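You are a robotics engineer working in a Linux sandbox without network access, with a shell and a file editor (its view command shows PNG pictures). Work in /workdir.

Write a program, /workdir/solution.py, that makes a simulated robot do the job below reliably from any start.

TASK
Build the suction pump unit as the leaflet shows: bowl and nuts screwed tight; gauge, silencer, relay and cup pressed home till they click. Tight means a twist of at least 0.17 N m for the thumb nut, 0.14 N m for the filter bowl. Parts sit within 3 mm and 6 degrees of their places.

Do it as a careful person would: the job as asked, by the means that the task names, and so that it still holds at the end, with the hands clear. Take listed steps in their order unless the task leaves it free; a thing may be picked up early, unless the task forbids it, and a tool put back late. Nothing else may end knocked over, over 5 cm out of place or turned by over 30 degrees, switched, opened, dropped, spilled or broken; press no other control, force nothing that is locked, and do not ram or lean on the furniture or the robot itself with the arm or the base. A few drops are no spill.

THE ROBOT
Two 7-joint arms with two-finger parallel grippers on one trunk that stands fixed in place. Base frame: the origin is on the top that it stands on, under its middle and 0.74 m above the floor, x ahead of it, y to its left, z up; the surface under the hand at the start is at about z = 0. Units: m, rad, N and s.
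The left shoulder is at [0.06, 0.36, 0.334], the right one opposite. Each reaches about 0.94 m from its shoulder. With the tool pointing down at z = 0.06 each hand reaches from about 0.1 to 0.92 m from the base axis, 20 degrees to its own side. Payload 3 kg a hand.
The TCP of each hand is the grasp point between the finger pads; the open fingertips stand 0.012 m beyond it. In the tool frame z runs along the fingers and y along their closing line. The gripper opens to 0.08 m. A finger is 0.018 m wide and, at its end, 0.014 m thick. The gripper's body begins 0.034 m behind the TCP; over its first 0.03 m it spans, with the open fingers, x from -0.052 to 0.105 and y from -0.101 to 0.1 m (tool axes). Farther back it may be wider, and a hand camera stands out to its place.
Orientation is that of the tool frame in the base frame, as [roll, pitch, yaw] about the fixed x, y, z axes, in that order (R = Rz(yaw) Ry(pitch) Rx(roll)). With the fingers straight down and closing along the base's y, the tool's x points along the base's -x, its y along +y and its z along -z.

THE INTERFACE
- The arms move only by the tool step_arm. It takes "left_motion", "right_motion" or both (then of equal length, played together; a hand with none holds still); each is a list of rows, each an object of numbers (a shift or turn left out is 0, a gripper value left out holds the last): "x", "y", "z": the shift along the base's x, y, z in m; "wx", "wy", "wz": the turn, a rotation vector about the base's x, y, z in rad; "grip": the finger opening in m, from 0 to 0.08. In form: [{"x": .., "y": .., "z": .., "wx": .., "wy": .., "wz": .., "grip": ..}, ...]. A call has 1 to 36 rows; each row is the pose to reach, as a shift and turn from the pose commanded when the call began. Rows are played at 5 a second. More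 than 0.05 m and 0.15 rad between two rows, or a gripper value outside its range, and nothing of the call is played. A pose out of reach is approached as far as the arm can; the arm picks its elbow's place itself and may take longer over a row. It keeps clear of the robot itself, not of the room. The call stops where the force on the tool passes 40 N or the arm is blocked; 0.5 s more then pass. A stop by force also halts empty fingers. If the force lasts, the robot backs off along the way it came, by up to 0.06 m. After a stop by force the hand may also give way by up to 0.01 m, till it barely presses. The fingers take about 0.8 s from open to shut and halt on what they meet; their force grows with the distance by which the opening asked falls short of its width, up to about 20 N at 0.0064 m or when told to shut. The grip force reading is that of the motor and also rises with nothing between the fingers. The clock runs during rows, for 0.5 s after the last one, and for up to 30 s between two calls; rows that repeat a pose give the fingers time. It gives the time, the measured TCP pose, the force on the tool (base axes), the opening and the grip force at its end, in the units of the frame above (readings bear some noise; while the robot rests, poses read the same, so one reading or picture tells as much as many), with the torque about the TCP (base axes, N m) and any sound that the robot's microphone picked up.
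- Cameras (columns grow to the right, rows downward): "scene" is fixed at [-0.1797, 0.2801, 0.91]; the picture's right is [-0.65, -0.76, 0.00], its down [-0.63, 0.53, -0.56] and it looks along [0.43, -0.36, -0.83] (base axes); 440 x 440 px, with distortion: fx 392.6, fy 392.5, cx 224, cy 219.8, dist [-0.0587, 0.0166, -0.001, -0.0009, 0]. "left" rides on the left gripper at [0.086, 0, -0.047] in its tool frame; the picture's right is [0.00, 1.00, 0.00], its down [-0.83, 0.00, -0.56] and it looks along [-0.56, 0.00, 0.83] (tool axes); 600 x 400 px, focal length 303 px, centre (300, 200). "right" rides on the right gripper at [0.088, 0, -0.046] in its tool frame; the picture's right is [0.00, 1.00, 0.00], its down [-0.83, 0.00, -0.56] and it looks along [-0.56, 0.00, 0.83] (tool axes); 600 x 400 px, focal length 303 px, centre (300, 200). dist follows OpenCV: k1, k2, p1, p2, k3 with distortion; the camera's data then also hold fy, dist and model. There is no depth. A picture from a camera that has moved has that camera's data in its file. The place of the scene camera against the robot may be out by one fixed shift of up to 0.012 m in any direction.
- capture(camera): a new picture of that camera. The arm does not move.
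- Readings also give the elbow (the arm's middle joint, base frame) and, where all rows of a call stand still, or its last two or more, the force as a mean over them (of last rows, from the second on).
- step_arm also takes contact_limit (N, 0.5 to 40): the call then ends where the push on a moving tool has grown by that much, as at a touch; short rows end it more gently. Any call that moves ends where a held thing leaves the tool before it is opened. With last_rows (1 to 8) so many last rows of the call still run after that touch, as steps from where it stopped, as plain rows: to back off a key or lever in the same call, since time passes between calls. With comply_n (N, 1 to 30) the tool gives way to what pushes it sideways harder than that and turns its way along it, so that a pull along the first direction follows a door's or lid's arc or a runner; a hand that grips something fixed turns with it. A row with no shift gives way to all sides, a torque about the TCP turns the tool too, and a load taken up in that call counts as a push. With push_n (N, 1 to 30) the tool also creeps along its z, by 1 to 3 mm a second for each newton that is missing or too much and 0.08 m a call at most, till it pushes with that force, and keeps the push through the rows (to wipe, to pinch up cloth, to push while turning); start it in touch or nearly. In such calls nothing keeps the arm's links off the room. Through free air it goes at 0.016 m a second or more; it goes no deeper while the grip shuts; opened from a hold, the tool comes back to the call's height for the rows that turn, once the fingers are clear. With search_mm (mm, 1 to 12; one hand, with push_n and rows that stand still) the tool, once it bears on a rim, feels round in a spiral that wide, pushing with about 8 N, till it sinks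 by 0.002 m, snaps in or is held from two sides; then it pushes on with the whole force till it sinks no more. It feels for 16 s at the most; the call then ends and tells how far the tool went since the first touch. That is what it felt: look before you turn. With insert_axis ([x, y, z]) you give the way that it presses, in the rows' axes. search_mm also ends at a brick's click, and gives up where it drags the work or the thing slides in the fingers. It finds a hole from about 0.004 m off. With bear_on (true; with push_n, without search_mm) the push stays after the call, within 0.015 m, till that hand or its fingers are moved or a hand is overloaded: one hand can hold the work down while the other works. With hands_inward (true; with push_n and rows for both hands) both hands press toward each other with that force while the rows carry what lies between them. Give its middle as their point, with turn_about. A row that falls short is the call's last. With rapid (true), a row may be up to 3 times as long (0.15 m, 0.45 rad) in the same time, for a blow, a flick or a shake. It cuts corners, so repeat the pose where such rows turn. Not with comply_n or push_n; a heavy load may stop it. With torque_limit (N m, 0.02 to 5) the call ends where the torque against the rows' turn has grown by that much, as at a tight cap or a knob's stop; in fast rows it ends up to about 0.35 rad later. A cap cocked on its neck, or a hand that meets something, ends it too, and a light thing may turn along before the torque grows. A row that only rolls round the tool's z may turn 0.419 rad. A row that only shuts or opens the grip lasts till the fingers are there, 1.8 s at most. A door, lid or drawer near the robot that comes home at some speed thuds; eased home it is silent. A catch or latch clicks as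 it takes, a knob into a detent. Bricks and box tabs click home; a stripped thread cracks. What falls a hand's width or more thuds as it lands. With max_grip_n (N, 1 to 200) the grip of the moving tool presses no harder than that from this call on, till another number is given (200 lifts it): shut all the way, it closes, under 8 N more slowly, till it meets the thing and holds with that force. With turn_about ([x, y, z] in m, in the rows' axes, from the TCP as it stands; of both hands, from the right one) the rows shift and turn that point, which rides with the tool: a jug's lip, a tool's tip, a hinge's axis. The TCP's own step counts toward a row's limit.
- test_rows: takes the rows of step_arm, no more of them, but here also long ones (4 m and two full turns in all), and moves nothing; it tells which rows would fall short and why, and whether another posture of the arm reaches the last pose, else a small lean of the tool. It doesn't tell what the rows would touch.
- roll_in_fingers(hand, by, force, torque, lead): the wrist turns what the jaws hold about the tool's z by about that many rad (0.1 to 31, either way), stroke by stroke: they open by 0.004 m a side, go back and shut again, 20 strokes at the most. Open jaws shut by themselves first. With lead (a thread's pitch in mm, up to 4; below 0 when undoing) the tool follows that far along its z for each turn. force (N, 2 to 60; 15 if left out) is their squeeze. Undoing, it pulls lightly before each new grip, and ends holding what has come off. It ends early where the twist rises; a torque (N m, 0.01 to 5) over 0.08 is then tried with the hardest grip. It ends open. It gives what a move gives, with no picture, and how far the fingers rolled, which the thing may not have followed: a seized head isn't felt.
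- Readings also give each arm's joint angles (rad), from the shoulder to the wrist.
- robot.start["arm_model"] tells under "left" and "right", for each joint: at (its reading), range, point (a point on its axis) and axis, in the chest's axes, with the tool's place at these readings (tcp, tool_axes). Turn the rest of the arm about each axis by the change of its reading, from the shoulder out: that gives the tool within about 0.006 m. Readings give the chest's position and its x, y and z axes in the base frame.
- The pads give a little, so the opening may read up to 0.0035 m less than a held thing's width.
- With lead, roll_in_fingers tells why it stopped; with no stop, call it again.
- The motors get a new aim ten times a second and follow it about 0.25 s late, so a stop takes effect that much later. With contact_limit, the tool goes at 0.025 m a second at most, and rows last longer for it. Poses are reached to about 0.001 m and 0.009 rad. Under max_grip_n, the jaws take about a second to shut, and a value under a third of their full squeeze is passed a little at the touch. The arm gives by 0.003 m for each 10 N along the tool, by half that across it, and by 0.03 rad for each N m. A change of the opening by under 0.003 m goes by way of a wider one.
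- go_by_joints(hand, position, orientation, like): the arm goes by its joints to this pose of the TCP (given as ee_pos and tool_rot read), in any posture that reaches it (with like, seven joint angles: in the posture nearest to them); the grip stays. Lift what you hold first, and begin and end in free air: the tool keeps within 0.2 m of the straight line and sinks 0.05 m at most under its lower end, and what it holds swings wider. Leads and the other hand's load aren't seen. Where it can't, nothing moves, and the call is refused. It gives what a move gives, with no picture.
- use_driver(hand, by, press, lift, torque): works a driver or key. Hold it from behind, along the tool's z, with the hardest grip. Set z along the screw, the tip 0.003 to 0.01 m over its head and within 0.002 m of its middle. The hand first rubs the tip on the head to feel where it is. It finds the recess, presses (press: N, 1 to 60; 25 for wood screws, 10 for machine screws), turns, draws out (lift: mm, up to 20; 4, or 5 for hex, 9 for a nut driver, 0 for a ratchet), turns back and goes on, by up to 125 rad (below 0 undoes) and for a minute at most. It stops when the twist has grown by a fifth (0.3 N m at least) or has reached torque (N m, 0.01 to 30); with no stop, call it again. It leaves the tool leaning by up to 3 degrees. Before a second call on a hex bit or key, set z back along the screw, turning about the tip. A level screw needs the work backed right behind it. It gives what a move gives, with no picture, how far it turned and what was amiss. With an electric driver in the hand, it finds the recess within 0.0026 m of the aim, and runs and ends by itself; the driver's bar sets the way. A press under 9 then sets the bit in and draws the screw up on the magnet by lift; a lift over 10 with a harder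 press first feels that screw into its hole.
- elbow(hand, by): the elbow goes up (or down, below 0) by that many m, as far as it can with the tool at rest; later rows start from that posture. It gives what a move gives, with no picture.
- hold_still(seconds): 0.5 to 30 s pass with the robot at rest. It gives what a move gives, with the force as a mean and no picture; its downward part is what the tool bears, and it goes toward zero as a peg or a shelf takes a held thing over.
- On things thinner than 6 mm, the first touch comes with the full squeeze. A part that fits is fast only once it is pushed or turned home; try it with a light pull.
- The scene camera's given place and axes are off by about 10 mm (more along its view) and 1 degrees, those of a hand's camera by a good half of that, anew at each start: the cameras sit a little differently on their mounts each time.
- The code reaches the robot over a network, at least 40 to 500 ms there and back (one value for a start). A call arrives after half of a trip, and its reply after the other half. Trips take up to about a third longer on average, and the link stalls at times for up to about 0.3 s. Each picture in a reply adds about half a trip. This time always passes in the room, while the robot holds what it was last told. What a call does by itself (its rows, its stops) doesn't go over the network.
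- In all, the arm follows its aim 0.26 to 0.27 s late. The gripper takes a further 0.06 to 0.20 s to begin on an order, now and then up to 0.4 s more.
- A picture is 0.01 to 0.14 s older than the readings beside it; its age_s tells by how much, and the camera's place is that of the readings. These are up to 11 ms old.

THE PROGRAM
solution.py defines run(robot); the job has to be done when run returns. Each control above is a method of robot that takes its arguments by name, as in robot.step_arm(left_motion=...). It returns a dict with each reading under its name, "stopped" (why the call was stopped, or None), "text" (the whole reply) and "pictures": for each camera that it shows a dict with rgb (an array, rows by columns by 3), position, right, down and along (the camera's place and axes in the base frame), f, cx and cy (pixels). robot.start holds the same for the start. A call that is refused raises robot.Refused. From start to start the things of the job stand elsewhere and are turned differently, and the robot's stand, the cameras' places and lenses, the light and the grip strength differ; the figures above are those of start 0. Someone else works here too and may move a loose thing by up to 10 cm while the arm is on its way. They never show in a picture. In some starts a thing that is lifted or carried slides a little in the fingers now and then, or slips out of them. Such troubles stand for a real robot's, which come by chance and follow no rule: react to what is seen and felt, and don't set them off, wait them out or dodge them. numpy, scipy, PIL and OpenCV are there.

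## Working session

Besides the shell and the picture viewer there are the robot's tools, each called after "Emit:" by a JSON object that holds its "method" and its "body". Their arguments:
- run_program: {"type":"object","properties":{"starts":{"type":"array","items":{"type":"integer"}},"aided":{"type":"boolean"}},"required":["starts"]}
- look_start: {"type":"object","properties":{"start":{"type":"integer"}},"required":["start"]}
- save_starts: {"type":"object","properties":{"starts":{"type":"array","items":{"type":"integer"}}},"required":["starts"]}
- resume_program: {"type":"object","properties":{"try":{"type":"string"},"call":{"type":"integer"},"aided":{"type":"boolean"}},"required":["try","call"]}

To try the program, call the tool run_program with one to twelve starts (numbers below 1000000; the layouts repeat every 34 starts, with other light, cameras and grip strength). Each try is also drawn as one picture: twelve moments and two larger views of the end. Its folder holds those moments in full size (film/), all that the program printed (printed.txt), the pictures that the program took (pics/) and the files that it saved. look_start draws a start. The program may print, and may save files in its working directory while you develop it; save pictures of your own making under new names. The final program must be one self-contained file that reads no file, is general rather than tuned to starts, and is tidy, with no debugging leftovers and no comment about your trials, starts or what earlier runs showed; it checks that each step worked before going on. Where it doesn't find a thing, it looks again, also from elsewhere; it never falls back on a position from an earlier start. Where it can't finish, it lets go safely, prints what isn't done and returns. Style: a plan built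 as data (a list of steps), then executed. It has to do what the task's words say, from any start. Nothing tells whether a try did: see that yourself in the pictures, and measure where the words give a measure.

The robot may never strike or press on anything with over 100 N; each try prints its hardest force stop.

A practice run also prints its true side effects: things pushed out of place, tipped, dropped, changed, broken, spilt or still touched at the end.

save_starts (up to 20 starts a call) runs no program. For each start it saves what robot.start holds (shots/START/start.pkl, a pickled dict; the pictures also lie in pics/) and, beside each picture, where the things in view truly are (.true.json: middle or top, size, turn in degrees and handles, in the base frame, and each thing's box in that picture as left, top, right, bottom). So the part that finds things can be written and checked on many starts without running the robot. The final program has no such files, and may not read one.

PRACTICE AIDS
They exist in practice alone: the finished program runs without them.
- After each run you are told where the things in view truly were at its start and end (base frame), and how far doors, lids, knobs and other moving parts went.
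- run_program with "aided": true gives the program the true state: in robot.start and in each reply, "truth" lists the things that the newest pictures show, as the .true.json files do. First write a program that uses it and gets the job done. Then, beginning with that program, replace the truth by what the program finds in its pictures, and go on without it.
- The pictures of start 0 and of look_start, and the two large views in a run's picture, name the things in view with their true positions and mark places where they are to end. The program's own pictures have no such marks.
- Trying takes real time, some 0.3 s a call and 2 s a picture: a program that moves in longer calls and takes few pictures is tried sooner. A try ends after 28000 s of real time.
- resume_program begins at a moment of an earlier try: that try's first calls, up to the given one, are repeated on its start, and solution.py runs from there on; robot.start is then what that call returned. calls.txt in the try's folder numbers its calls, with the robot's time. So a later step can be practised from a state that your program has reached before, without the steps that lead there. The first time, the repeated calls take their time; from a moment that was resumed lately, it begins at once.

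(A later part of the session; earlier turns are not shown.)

```bash
cd /workdir && cat src/g_planner.py
```

```text
# ---------------------------------------------------------------- choosing grasps

CRUISE = 0.105
STANDOFF = 0.12
HANDOVER_COST = 3.0
MEETING_PLACES = np.array([(0.37, 0.0, 0.22), (0.42, 0.0, 0.29), (0.46, 0.03, 0.37)])
DIAL = np.arange(24) * np.pi / 12
STROKES = (2.7, 1.8, 1.05, 0.5)
cost_of = attrgetter('cost')


def span_of(points, tools):
    """The opening with which the fingers pass some points freely on their way along each tool's axis."""
    x, y, z = np.moveaxis(apply(inv(tools), points), -1, 0)
    return 2 * np.where((np.abs(x) < 0.0105) & (z < 0.013), np.abs(y), 0).max(-1) + 0.009


@dataclass(eq=False)
class Grasp:
    """How the tool holds a part: its pose in the part's frame, and the width between the pads."""
    shape: Shape
    pose: np.ndarray
    width: float
    cost: float = 0.0

    @property
    def slant(self):
        return angle_between(self.pose[:3, 2], -UP)

    @property
    def load(self):
        return apply(inv(self.pose), self.shape.corners)

    @cached_property
    def span(self):
        return max(float(span_of(self.shape.cloud, self.pose)), self.width + 0.009)


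@dataclass
class Approach:
    """Ways for a hand to come down to a grasp in a straight line: tool poses, and for each the posture high above it."""
    cost: float
    hand: str
    grasp: Grasp
    opening: float
    tools: list
    hovers: list


@dataclass
class Meeting:
    """A way to pass a part: the giver's posture, the taker's postures before it closes in, and the taker's grasp."""
    cost: float
    giving: np.ndarray
    taking: list
    grasp: Grasp


@cache
def grasps(kind):
    """The grasps that a kind of part allows, from above, aslant, from the side and from below."""
    found = []
    for (rank, (height, width, *phase)), slant, depth in product(enumerate(kind.holds), range(-165, 181, 15), (1, 4, 7)):
        pose = spin(np.radians(sum(phase))) @ frame(turn(1, np.radians(slant)) @ DOWN, height * MM * UP)
        grasp = Grasp(kind.shape, pose @ shift(0, 0, -depth * MM), width * MM, 0.2 * rank + 0.03 * depth)
        points, boxes = apply(inv(grasp.pose), kind.shape.cloud), hand_boxes(grasp.width + 0.002)
        if box_distance(boxes, points).min() > 0 and box_distance(boxes[:len(PALM_BOXES)], points).min() > 0.007:
            found.append(grasp)
    return found


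def spins(kind, count=24):
    """The turns about its axis that leave a part looking the same."""
    count = kind.sides or count
    return spin(np.arange(count) * 2 * np.pi / count)


def pinch(gaps, least, ample=0.008):
    """The cost of going through narrow gaps."""
    return np.where(gaps > least, 1.5 * np.maximum(0, 1 - gaps / ample) ** 2, np.inf)


def rise_from(bottom):
    return max(0.05, CRUISE - bottom)


def descent(space, grasp, tools, opening, rise, costs=0.0, ways=UP, turning=0.0):
    """The best approach to any of some tool poses, with room to roll on by so much there; None if there is none.

    The way of each pose is how the hand shifts, on drawing back, for each metre that it rises.
    """
    costs, ways = costs + space.stigma(tools), ways + np.zeros((len(tools), 3))
    wrists = apply(tools, [[0, 0, -0.207]])[:, 0] - BASES[space.hand] - 0.334 * UP
    gaps = np.where(np.isfinite(costs) & (norm(wrists) < 0.83), 1.0, -1.0)
    for height in (0, 0.012, 0.03, 0.06, rise):
        live = np.flatnonzero(gaps > 0.0008)
        if len(live):
            gaps[live] = np.minimum(gaps[live], space.hand_gap(shift(height * ways[live]) @ tools[live], opening, reach=0.008))
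    costs = costs + pinch(gaps, 0.0008)
    live = np.argsort(costs)[:min(300, np.isfinite(costs).sum())]
    which, q = space.solutions(tools[live])
    which, found = live[which], []
    prices = np.where(q[:, 6] + turning < space.limits[1, 6] - 0.04, costs[which], np.inf)
    for cost, k, posture in space.choices(which, q, prices, 16):
        line = follow(space.hand, posture, shift(np.outer([0.33, 0.67, 1], rise * ways[k])) @ tools[k])
        rolled = follow(space.hand, posture + turning * np.eye(7)[6], tools[k] @ spin(np.arange(turning, -0.01, -0.3)))
        if space.allows(np.vstack([line, rolled])):
            whirl = min(5, (np.abs(np.diff(line, axis=0, prepend=[posture])).max() / 0.25) ** 3)
            found.append((cost + whirl + max(0, space.strain(line[-1]) - space.strain(posture)), tools[k], line[-1]))
        if len(found) > 3 and cost > min(map(first, found)):
            break
    if not found:
        return None
    costs, tools, hovers = zip(*[one for one in sorted(found, key=first) if one[0] < min(map(first, found)) + 3])
    return Approach(costs[0], space.hand, grasp, opening, tools, hovers)


def cheapest(options):
    return min(filter(None, options), key=cost_of, default=None)


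@cache
def fine_hand_model(opening):
    fingers, rest = hand_boxes(opening, fingers_only=True), np.reshape(PALM_BOXES + WRIST_BOXES, (-1, 3, 2)) * MM
    return np.vstack([fingers, rest]), np.vstack([box_points(fingers, 0.003), box_points(rest, 0.01)])


def hands_gap(poses, opening, other_opening):
    """The least room between a hand and the other one at some poses in its tool frame."""
    (boxes, points), (other_boxes, other_points) = (fine_hand_model(round(o, 3)) for o in (opening, other_opening))
    return min(box_distance(boxes, apply(poses, other_points)).min(),
               box_distance(other_boxes, apply(inv(poses), points)).min())


@cache
def mates(kind, held, wanted):
    """The spins of a grasp by which a second hand can take a held part, the best first, each with its cost."""
    found, backs = [], shift(np.outer([0.008, 0.016, 0.028, 0.045, 0.07], UP))
    for pose in spins(kind, 4) @ wanted.pose:
        relative = inv(held.pose) @ pose
        if relative[2, 2] < 0.4 and (gap := hands_gap(relative[None], held.width, wanted.span)) > 0.002:
            gap = min(gap, hands_gap(relative @ inv(backs), held.width, wanted.span),
                      hands_gap(backs @ relative, held.span, wanted.width))
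            if gap > 0.002:
                found.append((2 * pinch(gap, 0.002) + 0.3 * abs(relative[1, 1]), Grasp(kind.shape, pose, wanted.width)))
    return sorted(found, key=first)


class Planner:
    """Finds the best chain of grasps that takes a part to its seat: in one hand, or passed once or twice."""

    def __init__(self, bench, part, seat=None, drop=0.0):
        self.bench, self.part, self.seat, self.drop, self.kind = bench, part, seat, drop, KINDS[part.name]
        self.others = bench.things(without=part)
        for name in ('space', 'picking', 'seating', 'meeting'):
            setattr(self, name, cache(getattr(self, name)))

    def space(self, hand, with_part=None):
        """A hand's surroundings, with the part where it lies, in its seat, or left out."""
        part = self.part.at(self.seat) if with_part == 'seated' else self.part
        return self.bench.space(hand, self.others + [part] * bool(with_part))

    def pick_poses(self, grasp):
        """The tool poses of a grasp on the loose part that do not lean too far, and the cost of each lean."""
        poses = [self.part.pose]
        if self.kind.flips and abs(self.part.axis[2]) < 0.5:
            poses.append(flipped(self.part).pose)
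        if not self.kind.sides:
            poses = [pose @ spin(np.arctan2(pose[2, 1], pose[2, 0])) for pose in poses]
        tools = np.vstack([pose @ spins(self.kind) @ grasp.pose for pose in poses])
        lean, skew = angle_between(tools[:, :3, 2], -UP), np.abs(tools[:, 2, 1])
        fair = (lean < 0.9) & (skew < 0.55)
        return tools[fair], (lean[fair] / 0.6) ** 2 + 2 * skew[fair] ** 2

    def picking(self, hand, grasp):
        tools, costs = self.pick_poses(grasp)
        space, rise = self.space(hand, 'lying'), rise_from(self.part.bottom)
        wide = descent(space, grasp, tools, min(grasp.span + 0.008, 0.08), rise, costs)
        if wide and wide.cost < costs.min() + 0.9:
            return wide
        return cheapest([wide, descent(space, grasp, tools, grasp.span - 0.001, rise, costs + 0.1)])

    def seating(self, hand, grasp):
        options = []
        for drop in {0.0, self.drop}:
            tools = shift(drop * UP) @ self.seat @ spins(self.kind) @ grasp.pose
            shut = self.space(hand).hand_gap(tools, grasp.width, reach=0.002)
            costs = np.where(shut > 0.0008, (grasp.slant / 0.52) ** 2 + 150 * drop, np.inf)
            rise = rise_from(self.seat[2, 3] + drop)
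            options.append(descent(self.space(hand, 'seated'), grasp, tools, grasp.span - 0.002, rise, costs))
        return cheapest(options)

    def rough_poses(self, height, yaw, lean, skew, depth):
        """Tool poses with a point of the part's axis between the pads, their openings, and what lean and misfit cost."""
        rots = turn(2, yaw) @ turn(1, lean) @ turn(0, skew) @ DOWN
        inset = np.c_[np.tanh(9 * rots[:, 2, 0]) * (depth - 0.003), 0 * depth, -depth]
        tools = frame(rots, apply(self.part.pose, np.outer(height, UP))) @ shift(inset)
        spans = np.hstack([span_of(self.part.cloud(), some) for some in np.array_split(tools, 20)])
        closing = np.abs(rots[:, :, 1] @ self.part.pose[:3, :3])
        square = closing.max(1) if self.kind.sides else np.maximum(closing[:, 2], norm(closing[:, :2]))
        costs = (np.arccos(square.clip(0, 1)) / 0.35) ** 2 + (lean / 0.7) ** 2 + 4 * skew ** 2 + (depth / 0.007) ** 3
        return tools, np.ceil(spans / 0.004) * 0.004, costs

    def ways_out(self, tools):
        """Upright and slanting ways to draw the part out: each one's tool pose, its shift per rise, and its cost."""
        which, veer = lattice(range(len(tools)), (0, 0.45, -0.45, 0.85, -0.85)).T
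        sides = tools[which.astype(int), :3, 1]
        ways = np.einsum('nij,nj->ni', rotmat(veer[:, None] * sides), UP - sides * sides[:, 2:])
        ways, cloud = ways / ways[:, 2:], self.part.cloud()
        passed = cloud[::len(cloud) // 80] + np.multiply.outer([0.012, 0.025, 0.04, 0.06], ways)[:, :, None]
        room = cKDTree(self.space('right').points).query(passed, distance_upper_bound=0.004)[0].min((0, 2))
        return which.astype(int), ways, np.where((room < 0.004) & (veer != 0), np.inf, veer ** 2)

    def snatching(self):
        """The best rough pick, good only for moving the part aside, or None. The search closes in on near misses."""
        part, random, best = self.part, np.random.default_rng(0), None
        heights = [part.shape.middle[2]] + [hold[0] * MM for hold in self.kind.holds[:2]]
        heading = np.arctan2(*part.pose[1::-1, 2 if abs(part.axis[2]) < 0.95 else 0])
        trials = lattice(heights, heading + DIAL, ticks(1.3, 0.26), (0, 0.25, -0.25), (0.003, 0.007, 0.0093))
        for _ in range(5):
            tools, openings, costs = self.rough_poses(*trials.T)
            gaps = np.full(len(tools), -1.0)
            for opening in np.unique(openings[openings < 0.081]):
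                live = np.flatnonzero((openings == opening) & (costs < (best.cost - 0.3 if best else 9)))
                gaps[live] = self.space('right', 'lying').hand_gap(tools[live], opening, reach=0.008)
                live = live[gaps[live] > 0.0008]
                live = live[np.argsort(costs[live])[:150]]
                for hand in HANDS if len(live) else ():
                    which, ways, prices = self.ways_out(tools[live])
                    best = cheapest([best, descent(self.space(hand, 'lying'), None, tools[live[which]], opening,
                                                   rise_from(part.bottom), costs[live[which]] + prices, ways)])
            if best and best.cost < 4:
                break
            trials = trials[np.argsort(0.0003 * costs - gaps)[:120]].repeat(20, 0)
            trials += random.normal(0, (0.002, 0.1, 0.08, 0.06, 0.001), trials.shape)
            trials = trials.clip((min(heights), -9, -1.4, -0.4, 0.002), (max(heights), 12, 1.4, 0.4, 0.0095))
        return best

    def meeting(self, giver, held, wanted):
        taker, side = OTHER[giver], 1 if giver == 'right' else -1
        for price, grasp in mates(self.kind, held, wanted)[:2]:
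            relative = inv(held.pose) @ grasp.pose
            across = unit(UP - relative[:3, 2])
            ahead = unit(np.cross(across, np.cross(UP + relative[:3, 2] + [1e-3, 0, 0], across)))
            level = np.diag([-side, side, -1]) @ np.array([np.cross(across, ahead), across, ahead])
            place, yaw, roll, pitch = lattice(range(len(MEETING_PLACES)), (0, 0.45, -0.45), (0, 0.4, -0.4), HEADINGS).T
            givers = frame(turn(2, yaw) @ turn(0, roll) @ turn(1, pitch) @ level, MEETING_PLACES[place.astype(int)])
            fair = np.flatnonzero(np.maximum(givers[:, 2, 2], (givers @ relative)[:, 2, 2]) < 0.2)
            costs = 0.2 * place[fair]
            for hand, tools in ((giver, givers[fair]), (taker, givers[fair] @ relative @ shift(0, 0, -STANDOFF))):
                which, q = self.space(hand).solutions(tools, 0.35)
                least = np.full(len(fair), np.inf)
                np.minimum.at(least, which, self.space(hand).strain(q))
                costs += least
            for k in np.argsort(costs)[:12]:
                if postures := self.meeting_postures(giver, held, givers[fair[k]], givers[fair[k]] @ relative):
                    return Meeting(price + costs[k] / 2, *postures, grasp)
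        return None

    def meeting_postures(self, giver, held, giving, taking):
        """Postures from which the giver can draw back and the taker can close in, or None."""
        postures = [None]
        for hand, start, way in ((giver, giving, -STANDOFF), (OTHER[giver], taking @ shift(0, 0, -STANDOFF), STANDOFF)):
            space = self.bench.space(hand, self.others, postures[0], transit=True)
            alone = self.bench.space(hand, self.others, transit=True)
            line = start @ shift(np.outer([0, 0.33, 0.67, 1], way * UP))
            if space.hand_gap(line[:1], 0.06)[0] < 0.015 or alone.hand_gap(line, 0.06, held.load).min() < 0.015:
                return None
            lines = [follow(hand, q, line) for _, _, q in space.choices(*space.solutions(line[:1]), 0, 4, 0.025)]
            postures = [q[0] for q in lines if alone.allows(q)]
            if not postures:
                return None
            if hand == giver:
                offered = postures[0]
        return offered, postures

    def chains(self, held):
        """Each hand that may begin, with the grasps that follow one another and the least that they cost."""
        every = grasps(self.kind)
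        upright = [g for g in every if g.slant < 0.3]
        sideways = [g for g in every if round(np.degrees(g.slant)) in (90, 135, 180)]
        tails = [()] + [(g,) for g in upright] + [(a, b) for a in sideways for b in upright if b.slant < 0.1]
        prices = [sum(g.cost + HANDOVER_COST for g in tail) + sum((g.slant / 0.52) ** 2 for g in tail[-1:]) for tail in tails]
        if held:
            starts = [(0, held.hand, held.grasp)]
        else:
            starts = [(g.cost + costs.min(), hand, g) for g in every if len(costs := self.pick_poses(g)[1]) for hand in HANDS]
        return sorted(((cost + (price if tail else (slant / 0.52) ** 2), hand, (grasp, *tail))
                       for cost, hand, grasp in starts for slant in [grasp.slant]
                       for price, tail in zip(prices, tails) if tail or slant < 0.85), key=first)

    def best(self, held=None):
        """The moves of the cheapest chain, if any: a pick unless the part is held, the meetings, and the seating."""
        best, least = None, np.inf
        for bound, hand, chain in self.chains(held):
            if bound + 1.0 >= least:
                break
            hands = [hand, OTHER[hand], hand][:len(chain)]
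            passes = list(zip(hands, chain, chain[1:]))
            if not (last := self.seating(hands[-1], chain[-1])) or not (held or self.picking(hand, chain[0])):
                continue
            moves = [] if held else [self.picking(hand, chain[0])]
            cost = sum(m.cost for m in moves + [last]) + sum(g.cost for g in chain) + HANDOVER_COST * len(passes)
            if cost + 0.5 >= least or not all(mates(self.kind, a, b) for _, a, b in passes):
                continue
            if cost + sum(mates(self.kind, a, b)[0][0] + 0.8 for _, a, b in passes) < least:
                meetings = [self.meeting(*one) for one in passes]
                if all(meetings) and (cost := cost + sum(m.cost for m in meetings)) < least:
                    best, least = moves + meetings + [last], cost
        return best

    def from_above(self, grasps, opening, turning=0.0):
        """The best approach from straight above to the seated part, with room to turn it by so much; or None."""
        options = []
        for hand, grasp in product(HANDS, grasps):
            space, tools = self.space(hand), self.seat @ spin(DIAL) @ grasp.pose
            gaps = space.hand_gap(tools, opening, reach=0.008)
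            swept = np.min([np.roll(gaps, k) for k in range(int(np.ceil(turning / 0.265)) + 1)], 0)
            costs = grasp.cost + pinch(swept, 0.0003)
            options.append(descent(space, grasp, tools, opening, rise_from(self.seat[2, 3]), costs, turning=turning))
        return cheapest(options)

    def screwing(self):
        """The best approach for turning the seated part and the stroke that it leaves room for, or None."""
        upright, options = [g for g in grasps(self.kind) if g.slant < 0.1 and g.cost < 0.25], []
        for price, stroke in enumerate(STROKES):
            if all(price + 0.5 < option[0] for option in options):
                if approach := self.from_above(upright, upright[0].width + 0.0075, stroke):
                    options.append((price + approach.cost, approach, stroke))
        return min(options, key=first)[1:] if options else None
```

```bash
cd /workdir && cat src/d1_edges.py src/d2_colour.py src/d3_find.py
```

```text
# ---------------------------------------------------------------- pictures

MOUNT = frame(np.array([[0, 1, 0], [-0.8266, 0, -0.563], [-0.563, 0, 0.8266]]).T, (0.087, 0, -0.0465))


def sample(image, uv):
    """Bilinear samples of an image at points of any array shape."""
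    flat = (uv.reshape(-1, 2) - 0.5).astype(np.float32)
    padded = np.vstack([flat, np.zeros((-len(flat) % 512 or 512, 2), np.float32)]).reshape(-1, 512, 2)
    values = cv2.remap(image, padded, None, cv2.INTER_LINEAR, borderMode=cv2.BORDER_REPLICATE)
    return values.reshape((-1,) + image.shape[2:])[:len(flat)].reshape(uv.shape[:-1] + image.shape[2:])


@dataclass(eq=False)
class Camera:
    """What has been learnt about a hand camera: its pose in the tool frame and its colour cast.

    Its anchor is a match of the hand's own pads, which ties that pose down at close range.
    """
    hand: str
    mount: np.ndarray
    greys: list = field(default_factory=list)
    anchor: object = None


def given_pose(picture):
    axes = np.array([picture['right'], picture['down'], picture['along']], float).T
    return frame(Rotation.from_matrix(axes).as_matrix(), picture['position'])


class View:
    """One picture of a hand camera, with the tool's pose and opening at that time."""

    def __init__(self, picture, camera, tool, opening):
        self.picture, self.camera, self.tool, self.opening = picture, camera, tool, opening
        self.rgb = np.asarray(picture['rgb'], np.uint8)
        self.focal, self.centre = picture['f'], np.array([picture['cx'], picture['cy']])
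        self.size = np.array(self.rgb.shape[1::-1])
        self.fine = cv2.GaussianBlur(self.rgb.astype(np.uint16) * 256, (0, 0), 0.6)
        self.fingers = [Thing('fingers', hand_shape(round(opening, 4), True), tool)]
        camera.greys.append(grey_of(self.rgb))

    @property
    def pose(self):
        return self.tool @ self.camera.mount

    @property
    def eye(self):
        return self.pose[:3, 3]

    def project(self, points):
        local = (points - self.eye) @ self.pose[:3, :3]
        return local[..., :2] / np.maximum(local[..., 2:], 1e-4) * self.focal + self.centre

    def rays(self, uv):
        flat = (np.asarray(uv, float) - self.centre) / self.focal
        return unit(np.concatenate([flat, np.ones(flat.shape[:-1] + (1,))], -1)) @ self.pose[:3, :3].T

    def on_level(self, uv, z):
        rays = self.rays(uv)
        return self.eye + rays * ((z - self.eye[2]) / np.minimum(rays[..., 2:], -1e-3))

    def shows(self, points, occluders=(), border=3):
        """Whether each point is in the picture and hidden neither by the fingers nor by the occluders."""
        uv = self.project(points)
        seen = ((uv > border) & (uv < self.size - border)).all(-1)
        for thing in (*self.fingers, *occluders):
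            index = np.flatnonzero(seen)
            if len(index):
                seen[index] = ~thing.hides(self.eye, points[index])
        return seen


@cache
def hand_shape(opening, fingers_only=False):
    boxes = hand_boxes(opening, fingers_only) / MM + [-1.5, 1.5]
    return Shape(*[slab(*box.ravel()) for box in boxes], spacing=1)


# ---------------------------------------------------------------- fitting shapes to edges

FREE, FLAT, FIXED = np.ones(6), np.array([1, 1, 0, 0, 0, 1]), np.zeros(6)


def outline(view, thing, occluders=(), pitch=3.0):
    """Points on the edges of a thing that the view shows, and the edges' directions, in the thing's frame."""
    shape = thing.shape
    index = shape.edges_from(apply(inv(thing.pose), view.eye))
    tail, head = shape.tail[index], shape.head[index]
    length = np.minimum(norm(view.project(apply(thing.pose, head)) - view.project(apply(thing.pose, tail))), 500)
    which, t = spread(length, int(length.sum() / pitch) + 1)
    points = tail[which] + t * (head - tail)[which]
    seen = view.shows(apply(thing.pose, points), (thing, *occluders))
    return points[seen], unit(head - tail)[which][seen], index[which][seen]


def across(view, points, directions):
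    """Pixel places of edge points, and the edges' normals there."""
    uv = view.project(points)
    tangent = unit(view.project(points + MM * directions) - uv)
    return uv, tangent[..., ::-1] * [-1, 1]


def contrast(a, b):
    """How clearly two colours differ, from 0 to 1."""
    step = norm(a - b) / (6 + np.minimum(norm(a), norm(b)) * 0.025)
    return step ** 2 / (1 + step ** 2)


def find_edges(view, uv, normal, reach):
    """For each point the offset along its normal to the likeliest edge, and that edge's weight."""
    count = int(2 * reach) + 3
    offsets = np.arange(-count, count + 1) * 0.5
    line = sample(view.fine, uv[:, None] + offsets[:, None] * normal[:, None]) / np.float32(256)
    rise, offsets = norm(line[:, 2:] - line[:, :-2]), offsets[2:-2]
    before, peak, after = rise[:, :-2], rise[:, 1:-1], rise[:, 2:]
    weight = contrast(line[:, 4:], line[:, :-4]) * ((peak >= before) & (peak > after))
    best = (weight * (1 + 0.15 * np.log1p(peak)) * np.exp(-(offsets / reach) ** 2)).argmax(1)
    pick = np.arange(len(uv)), best
    nudge = (before[pick] - after[pick]) / np.minimum(before[pick] - 2 * peak[pick] + after[pick], -1e-6) / 4
    return offsets[best] + np.clip(nudge, -0.25, 0.25), weight[pick]


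class Match:
    """Points on a thing's edges, each paired with the edge line that a picture shows near it."""

    def __init__(self, view, thing, reach, occluders=(), pitch=3.0):
        self.view, self.reach = view, reach
        self.points, directions, self.edges = outline(view, thing, occluders, pitch)
        uv, self.normal = across(view, apply(thing.pose, self.points), directions @ thing.pose[:3, :3].T)
        self.miss, self.weight = find_edges(view, uv, self.normal, reach)
        self.line = (uv * self.normal).sum(1) + self.miss

    def equations(self, pose):
        """The points at a pose, their pixel shifts per metre of motion, their misses and robust weights."""
        view, points = self.view, apply(pose, self.points)
        local = (points - view.eye) @ view.pose[:3, :3]
        lean = (self.normal * local[:, :2]).sum(1) / local[:, 2]
        slope = (np.c_[self.normal, -lean] * view.focal / local[:, 2:]) @ view.pose[:3, :3].T
        miss = self.line - (view.project(points) * self.normal).sum(1)
        return points, slope, miss, self.weight / (1 + (miss / (0.4 * self.reach)) ** 2)


def nudged(pose, twist, pivot):
    """A pose shifted by twist[:3] and turned by twist[3:] about a pivot."""
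    return frame(rotmat(twist[3:]), pivot + twist[:3]) @ shift(-pivot) @ pose


def solve(thing, matches, freedom=FREE, cameras=(), prior=None):
    """One Gauss-Newton step for a thing's pose, and for the mounts of the cameras named.

    A prior is a pose that the thing is believed to have, the spread of its six coordinates, and their axes.
    """
    size = 6 + 6 * len(cameras)
    stiffness, pull = np.diag([4e4] * 3 + [20.0] * 3 + [1e3] * (size - 6)), np.zeros(size)
    terms = [(match, thing.pose, freedom, 1) for match in matches]
    for match, pose, free, trust in terms + [(c.anchor, c.anchor.view.tool, FIXED, 40) for c in cameras]:
        points, slope, miss, weight = match.equations(pose)
        rows, view, weight = np.zeros((len(miss), size)), match.view, trust * weight
        rows[:, :6] = np.c_[slope, np.cross(points - thing.centre, slope)] * free
        if view.camera in cameras:
            at, axes = 6 + 6 * cameras.index(view.camera), view.pose[:3, :3]
            rows[:, at:at + 6] = -np.c_[slope @ axes, np.cross(points - view.eye, slope) @ axes]
        stiffness += rows.T @ (rows * weight[:, None])
        pull += rows.T @ (weight * miss)
    if prior is not None:
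        belief, axes = thing.at(prior[0]), np.kron(np.eye(2), prior[2])
        firmness = axes @ np.diag(9 * freedom / np.square(prior[1])) @ axes.T
        stiffness[:6, :6] += firmness
        pull[:6] += firmness @ np.r_[belief.centre - thing.centre, rotvec(belief.pose[:3, :3] @ thing.pose[:3, :3].T)]
    step = np.linalg.solve(stiffness, pull).reshape(-1, 6)
    for camera, twist in zip(cameras, step[1:]):
        camera.mount = camera.mount @ frame(rotmat(twist[3:]), twist[:3])
    return thing.at(nudged(thing.pose, step[0], thing.centre))


def fit(thing, views, reaches=(4, 3, 2, 1.5), freedom=FREE, occluders=(), cameras=(), prior=None):
    """A thing moved so that its edges lie on those in the pictures."""
    for reach in reaches:
        matches = [Match(view, thing, reach, occluders) for view in views]
        for _ in range(2):
            thing = solve(thing, matches, freedom, cameras, prior)
    return thing


# ---------------------------------------------------------------- colours and templates

# Redness and blueness against green, their spread along and across that tint, and the range of log brightness.
PAINTS = {
    'red': (0.52, -0.03, 0.10, 0.03, -1.2, 2), 'orange': (0.37, -0.25, 0.10, 0.035, -0.9, 2),
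    'bronze': (0.34, -0.25, 0.07, 0.025, -0.8, 0.4), 'brass': (0.19, -0.43, 0.075, 0.045, -1.1, 2),
    'amber': (0.33, -0.36, 0.08, 0.05, -0.8, 2),
    'wood': (0.16, -0.20, 0.04, 0.02, -0.8, 2), 'blue': (-0.28, 0.42, 0.08, 0.04, -1, 2),
    'glass': (-0.13, 0.13, 0.05, 0.015, -0.45, 2), 'sky': (-0.12, 0.08, 0.035, 0.012, -0.6, 2),
    'slate': (-0.07, 0.10, 0.03, 0.018, -1.5, -0.2), 'dark': (0.0, 0.02, 0.07, 0.05, -9, -0.7),
    'white': (0.0, -0.015, 0.04, 0.025, 0.18, 2), 'cream': (0.012, -0.042, 0.02, 0.015, -0.55, 2),
    'dial': (0.02, -0.03, 0.09, 0.04, -0.45, 2), 'grey': (0.0, -0.005, 0.05, 0.04, -0.6, 2), 'steel': (-0.01, 0.03, 0.07, 0.06, -0.65, 2),
    'hole': (0.0, 0.01, 9, 9, -9, -0.4), 'any': (0.0, 0.01, 9, 9, -9, 9)}
LAYERS = {paint: k for k, paint in enumerate(PAINTS)}
PLAIN = ('cream', 'dial', 'grey', 'steel', 'hole', 'any')
BEARINGS, PAD = 8, 64


def grey_of(rgb):
    """The commonest near-neutral colour of a picture, which is that of the table and the walls."""
    pixels = rgb[:300:4, ::4].reshape(-1, 3).astype(float)
    pixels = np.vstack([pixels[(pixels.min(1) > 50) & (pixels.max(1) < 250)], np.ones(3)])
    tints, grey = pixels / pixels.mean(1, keepdims=True), np.ones(3)
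    for width in (0.12, 0.06, 0.04, 0.04):
        weight = np.exp(-(norm(tints - grey) / width) ** 2)
        grey = weight @ tints / weight.sum()
    return grey


def colour_features(rgb, grey):
    """Redness and blueness against green, and log brightness against the table nearby, for each pixel."""
    balanced = cv2.GaussianBlur(rgb.astype(np.float32), (0, 0), 0.7) / grey.astype(np.float32)
    red, green, blue = cv2.split(cv2.resize(balanced, None, fx=1 / 8, fy=1 / 8, interpolation=cv2.INTER_AREA) + 1)
    ground = (blue < 1.03 * green) & (blue > 0.55 * green) & (red < 1.4 * green) & (red > 0.5 * np.percentile(red, 70))
    weight = ground.astype(np.float32) + np.float32(1e-4)
    for _ in range(2):
        total, count = (cv2.GaussianBlur(a, (0, 0), 3.5) + 0.05 * cv2.GaussianBlur(a, (0, 0), 12)
                        for a in (weight * red, weight))
        level = total / count
        weight = ground / (1 + (np.log(red / level) / 0.12) ** 2) + np.float32(1e-4)
    red, green, blue = cv2.split(balanced)
    level, bright = cv2.resize(level, red.shape[::-1]), np.maximum(np.maximum(red, green), blue)
    scale = bright + 0.15 * level
    return (red - green) / scale, (blue - green) / scale, np.log((bright + 0.05 * level) / (1.05 * level))


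@lru_cache(7)
def layers(view):
    """For each pixel of a padded picture, how well it matches each paint, and an edge of each bearing."""
    red, blue, light = colour_features(view.rgb, np.median(view.camera.greys, 0))
    maps = []
    for r, b, along, athwart, low, high in PAINTS.values():
        c, s = unit([r, b]).astype(np.float32)
        miss = ((((red - r) * c + (blue - b) * s) / along) ** 2 + (((blue - b) * c - (red - r) * s) / athwart) ** 2
                + (np.maximum(np.maximum(low - light, light - high), 0) / 0.07) ** 2)
        maps.append(1 / (1 + (miss / 4) ** 2))
    logs = cv2.GaussianBlur(np.log(view.rgb + np.float32(25)), (0, 0), 1.0)
    dx, dy = (cv2.Sobel(logs, -1, *order) / 8 for order in ((1, 0), (0, 1)))
    xx, xy, yy = (np.einsum('...i,...i', *pair) for pair in ((dx, dx), (dx, dy), (dy, dy)))
    energy, coherence = xx + yy, np.hypot(xx - yy, 2 * xy) + 1e-9
    ridge = energy / (energy + 0.025 ** 2) * np.sqrt(energy / (cv2.dilate(energy, np.ones((5, 5))) + 1e-9))
    for bearing in np.arange(BEARINGS, dtype=np.float32) * np.pi / BEARINGS:
        agreement = ((xx - yy) * np.cos(2 * bearing) + 2 * xy * np.sin(2 * bearing)) / coherence
        maps.append(ridge * np.maximum(agreement, 0) ** 2)
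    stack = np.full((len(maps), *(view.size[::-1] + 2 * PAD)), 50, np.uint8)
    fingers = np.zeros(view.size[::-1], np.uint8)
    for solid in view.fingers[0].shape.solids:
        corners = view.project(apply(view.tool, np.vstack([solid.lower, solid.upper])))
        cv2.fillConvexPoly(fingers, cv2.convexHull(corners.astype(np.int32)), 1)
    for layer, values in zip(stack, maps):
        layer[PAD:-PAD, PAD:-PAD] = np.where(fingers, 50, 255 * values)
    return stack


@cache
def template(shape, direction):
    """Where a shape seen from a direction has its paints, its edges, and the background just outside it."""
    count = 48 if shape.radius < 0.08 else 120
    eye = shape.middle + unit(direction) * max(0.22, 2.5 * shape.radius)
    facing = (shape.normals * unit(eye - shape.skin)).sum(1)
    seen = np.flatnonzero(facing > 0.05)
    seen = seen[~shape.hides(eye, shape.skin[seen])]
    area = {paint: facing[seen][shape.paints[seen] == paint].sum() for paint in set(shape.paints[seen])}
    weights = facing[seen] * [(0.01 if paint == 'any' else area[paint] ** -0.5) for paint in shape.paints[seen]]
    faces = seen[np.argsort(shape.paints[seen], kind='stable')]
    faces = faces[spread(weights[np.argsort(shape.paints[seen], kind='stable')], count)[0]]

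    index = shape.edges_from(eye)
    tail, run = shape.tail[index], shape.head[index] - shape.tail[index]
    which, t = spread(norm(np.cross(run, unit(eye - tail))), 6 * count)
    points, run, owners = tail[which] + t * run[which], unit(run[which]), shape.owner[index][which]
    seen = ~shape.hides(eye, points)
    points, run, owners = points[seen], run[seen], owners[seen]
    edges = spread(np.ones(len(points)), count)[0]

    aside = unit(np.cross(run, eye - points)) * max(0.003, 0.06 * shape.radius)
    halo, paints = np.vstack([points + aside, points - aside]), np.tile([shape.solids[k].paint for k in owners], 2)
    outside = ~shape.hides(eye, 2 * halo - eye)
    vivid = outside & ~np.isin(paints, PLAIN)
    ring = spread(vivid + 1e-6 * outside + 1e-12, count // 2)[0]
    ring_layers = [LAYERS[paint if vivid.any() else 'white'] for paint in paints[ring]]
    return (np.vstack([shape.skin[faces], points[edges], halo[ring]]), run[edges],
            np.array([LAYERS[paint] for paint in shape.paints[faces]] + [0] * count + ring_layers))


def scan(view, shape, poses, shifts=((0, 0),), thinning=1):
    """How well a picture shows a shape at each pose, moved by each shift in pixels: paint, edges and clear halo."""
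    back = np.einsum('nji,nj->ni', poses[:, :3, :3], view.eye - poses[:, :3, 3]) - shape.middle
    directions, which = np.unique(np.rint(unit(back) * (7 if shape.radius < 0.08 else 2)), axis=0, return_inverse=True)
    points, run, layer = (np.array(part)[which.ravel(), ::thinning]
                          for part in zip(*[template(shape, tuple(d)) for d in directions]))
    count, rot = run.shape[1], np.swapaxes(poses[:, :3, :3], 1, 2)
    points = points @ rot + poses[:, None, :3, 3]
    normal = across(view, points[:, count:2 * count], run @ rot)[1]
    bearing = np.rint(np.arctan2(normal[..., 1], normal[..., 0]) / np.pi * BEARINGS).astype(int) % BEARINGS
    layer[:, count:2 * count] = len(PAINTS) + bearing
    stack, shifts = layers(view), np.asarray(shifts)
    reach = np.abs(shifts).max()
    uv = np.clip(np.floor(view.project(points)) + PAD, reach, view.size + 2 * PAD - 1 - reach).astype(int)
    flat = (layer * stack.shape[1] + uv[..., 1]) * stack.shape[2] + uv[..., 0]
    values = stack.take(flat.T[:, :, None].astype(np.int32) + (shifts @ [1, stack.shape[2]]).astype(np.int32))
    paint, edges, halo = (part.sum(0, np.uint16) / (255 * len(part)) for part in np.split(values, [count, 2 * count]))
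    return paint, edges, 1 - halo


def likeness(view, shape, poses, shifts=((0, 0),)):
    paint, edges, clear = scan(view, shape, poses, shifts)
    return paint * edges * clear


# ---------------------------------------------------------------- finding the parts

BOARD_TOP = 0.008


@cache
def stances(kind):
    """The poses in which a part may rest on a level face, with its middle above the origin."""
    rots = []
    for tilt in kind.tilts:
        level = tilt in (0, 180)
        span = 360 / (kind.sides or 360) if level else 180 if tilt == 90 and kind.flips else 360
        rots += [turn(2, np.radians(bearing)) @ turn(1, np.radians(tilt)) for bearing in np.arange(0, span, 15)]
    rots = np.array(rots)
    origins = -rots @ kind.shape.middle
    origins[:, 2] = -(kind.shape.corners @ rots[:, 2].T).min(0)
    return frame(rots, origins)


def facing(view, poses, kind):
    """The poses of a round part, spun about its axis to show the camera the same side always."""
    if kind.sides:
        return poses
    eye = np.einsum('nji,nj->ni', poses[:, :3, :3], view.eye - poses[:, :3, 3])
    return poses @ spin(np.arctan2(eye[:, 1], eye[:, 0]))


def search(kind, views, poses, offsets, count=1):
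    """The poses, each moved by its best offset, that all the views show best, and their likeness."""
    middle = apply(poses, [kind.shape.middle]).mean((0, 1))
    total = np.ones((len(poses), len(offsets)))
    for view in views:
        shifts = np.rint(view.project(middle + offsets) - view.project(middle)).astype(int).clip(-PAD, PAD)
        shifts, index = np.unique(shifts, axis=0, return_inverse=True)
        total *= likeness(view, kind.shape, facing(view, poses, kind), shifts)[:, index.ravel()] + 0.01
    best = np.argsort(-total.max(1))[:count]
    return shift(offsets[total[best].argmax(1)]) @ poses[best], total[best].max(1) ** (1 / len(views))


def merit(thing, views):
    """How well the views bear out a thing at its pose, from 0 to 1."""
    scores = []
    for view in views:
        paint, _, clear = (part[0, 0] for part in scan(view, thing.shape, thing.pose[None]))
        match = Match(view, thing, 1.5, pitch=2.0)
        scores.append(paint * clear * (match.weight * np.exp(-match.miss ** 2)).sum() / (len(match.miss) + 3))
    return float(np.exp(np.log(np.array(scores) + 0.01).mean()))


def patches(view, paint, least, greatest):
    """The middles of the patches of a paint whose radius, on the table, lies between two sizes in millimetres."""
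    layer = layers(view)[LAYERS[paint], PAD:-PAD, PAD:-PAD]
    mask = cv2.morphologyEx((layer > 130).astype(np.uint8), cv2.MORPH_CLOSE, np.ones((3, 3)))
    depth = cv2.distanceTransform(mask, cv2.DIST_L2, 3)
    v, u = np.nonzero((depth == cv2.dilate(depth, np.ones((7, 7)))) & (depth > 1.5))
    uv = np.c_[u, v] + 0.5
    spots = view.on_level(uv, 0.02)
    pixel = ((spots - view.eye) @ view.pose[:3, 2]) / view.focal
    radius, kept = depth[v, u] * pixel, []
    for k in np.argsort(-radius):
        if radius[k] > least * MM and pixel[k] < 0.0018 and all(
                norm(spots[k] - spots[j]) > max(0.01, 1.3 * radius[j]) for j in kept):
            kept.append(k)
    return uv[[k for k in kept if radius[k] < greatest * MM]]


def sightings(view, name, allowed):
    """Parts of one kind that a picture may show, each with its merit. allowed() tells which places to try."""
    kind, found = KINDS[name], []
    for paint, sizes in kind.marks.items():
        uvs = patches(view, paint, *sizes)
        poses = shift(0, 0, kind.perch * MM + BOARD_TOP / 2) @ stances(kind)
        anchors = apply(poses, [kind.shape.centre_of(paint)])[:, 0]
        slack = 0.04 if kind.shape.radius > 0.05 else 0.012
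        offsets = lattice(ticks(slack, 0.003), ticks(slack, 0.003), [0])
        for uv in uvs[allowed(view.on_level(uvs, 0.02))]:
            spots = view.on_level(np.tile(uv, (len(anchors), 1)), anchors[:, 2:])
            best, scores = search(kind, [view], shift(spots - anchors) @ poses, offsets, 2)
            for pose in best[scores > 0.12]:
                resting = pose, [1, 1, 0.003, 0.2, 0.2, 1], np.eye(3)
                thing = fit(Thing(name, kind.shape, pose), [view], (3, 2, 1.5), prior=resting)
                found.append((merit(thing, [view]), thing))
    return found


def flipped(thing):
    """A part whose ends are alike, counted from its other end."""
    return thing.at(thing.pose @ about(thing.shape.middle, turn(0, np.pi)))


def levelled(thing):
    """A part set flat on its foot on the table or a board, or None if it is far from that."""
    rot = swing(thing.axis, UP) @ thing.pose[:3, :3]
    pose = frame(rot, thing.centre - rot @ thing.shape.middle)
    level = min((0, BOARD_TOP), key=lambda z: abs(z - pose[2, 3]))
    if angle_between(thing.axis, UP) > 0.3 or abs(level - pose[2, 3]) > 0.004:
        return None
    pose[2, 3] = level
    return thing.at(pose)


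def polish(thing, views, freedom=FREE, occluders=()):
    """A part fitted to the pictures, after a search for its spin and then again from near its place."""
    kind = KINDS[thing.name]
    thing = fit(thing, views, (4, 3, 2), freedom, occluders)
    spins = np.arange(0, 2 * np.pi / kind.sides, 0.06) if kind.sides else [0.0]
    offsets = lattice(*[ticks(0.002, 0.001)] * 3) * freedom[:3]
    pose = search(kind, views, thing.pose @ spin(spins), np.unique(offsets, axis=0))[0][0]
    return fit(thing.at(pose), views, (2, 1.5, 1.5), freedom, occluders)


def study(name, views, centre, occluders=(), reach=0.012):
    """The pose of a part near a point that some close pictures bear out best, and its merit."""
    kind = KINDS[name]
    poses = stances(kind).copy()
    poses[:, :3, 3] += centre - apply(poses, [kind.shape.middle])[:, 0]
    rough = search(kind, views, poses, lattice(*[ticks(reach, 0.004)] * 3), 24)[0]
    results = []
    for pose in search(kind, views, rough, lattice(*[ticks(0.003, 0.0015)] * 3), 6)[0]:
        thing = polish(Thing(name, kind.shape, pose), views, FREE, occluders)
        thing = flipped(thing) if kind.flips and thing.axis[2] < 0 else thing
        sunk = max(0, -thing.bottom - 0.001)
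        results.append((merit(thing, views) * (1 + 0.05 * thing.axis[2] ** 9) * np.exp(-sunk / 0.01), thing))
    for thing in [flat for _, thing in sorted(results, key=first, reverse=True) if (flat := levelled(thing))][:2]:
        thing = polish(thing, views, FLAT, occluders)
        results.append((1.2 * merit(thing, views), thing))
    return max(results, key=first)
```

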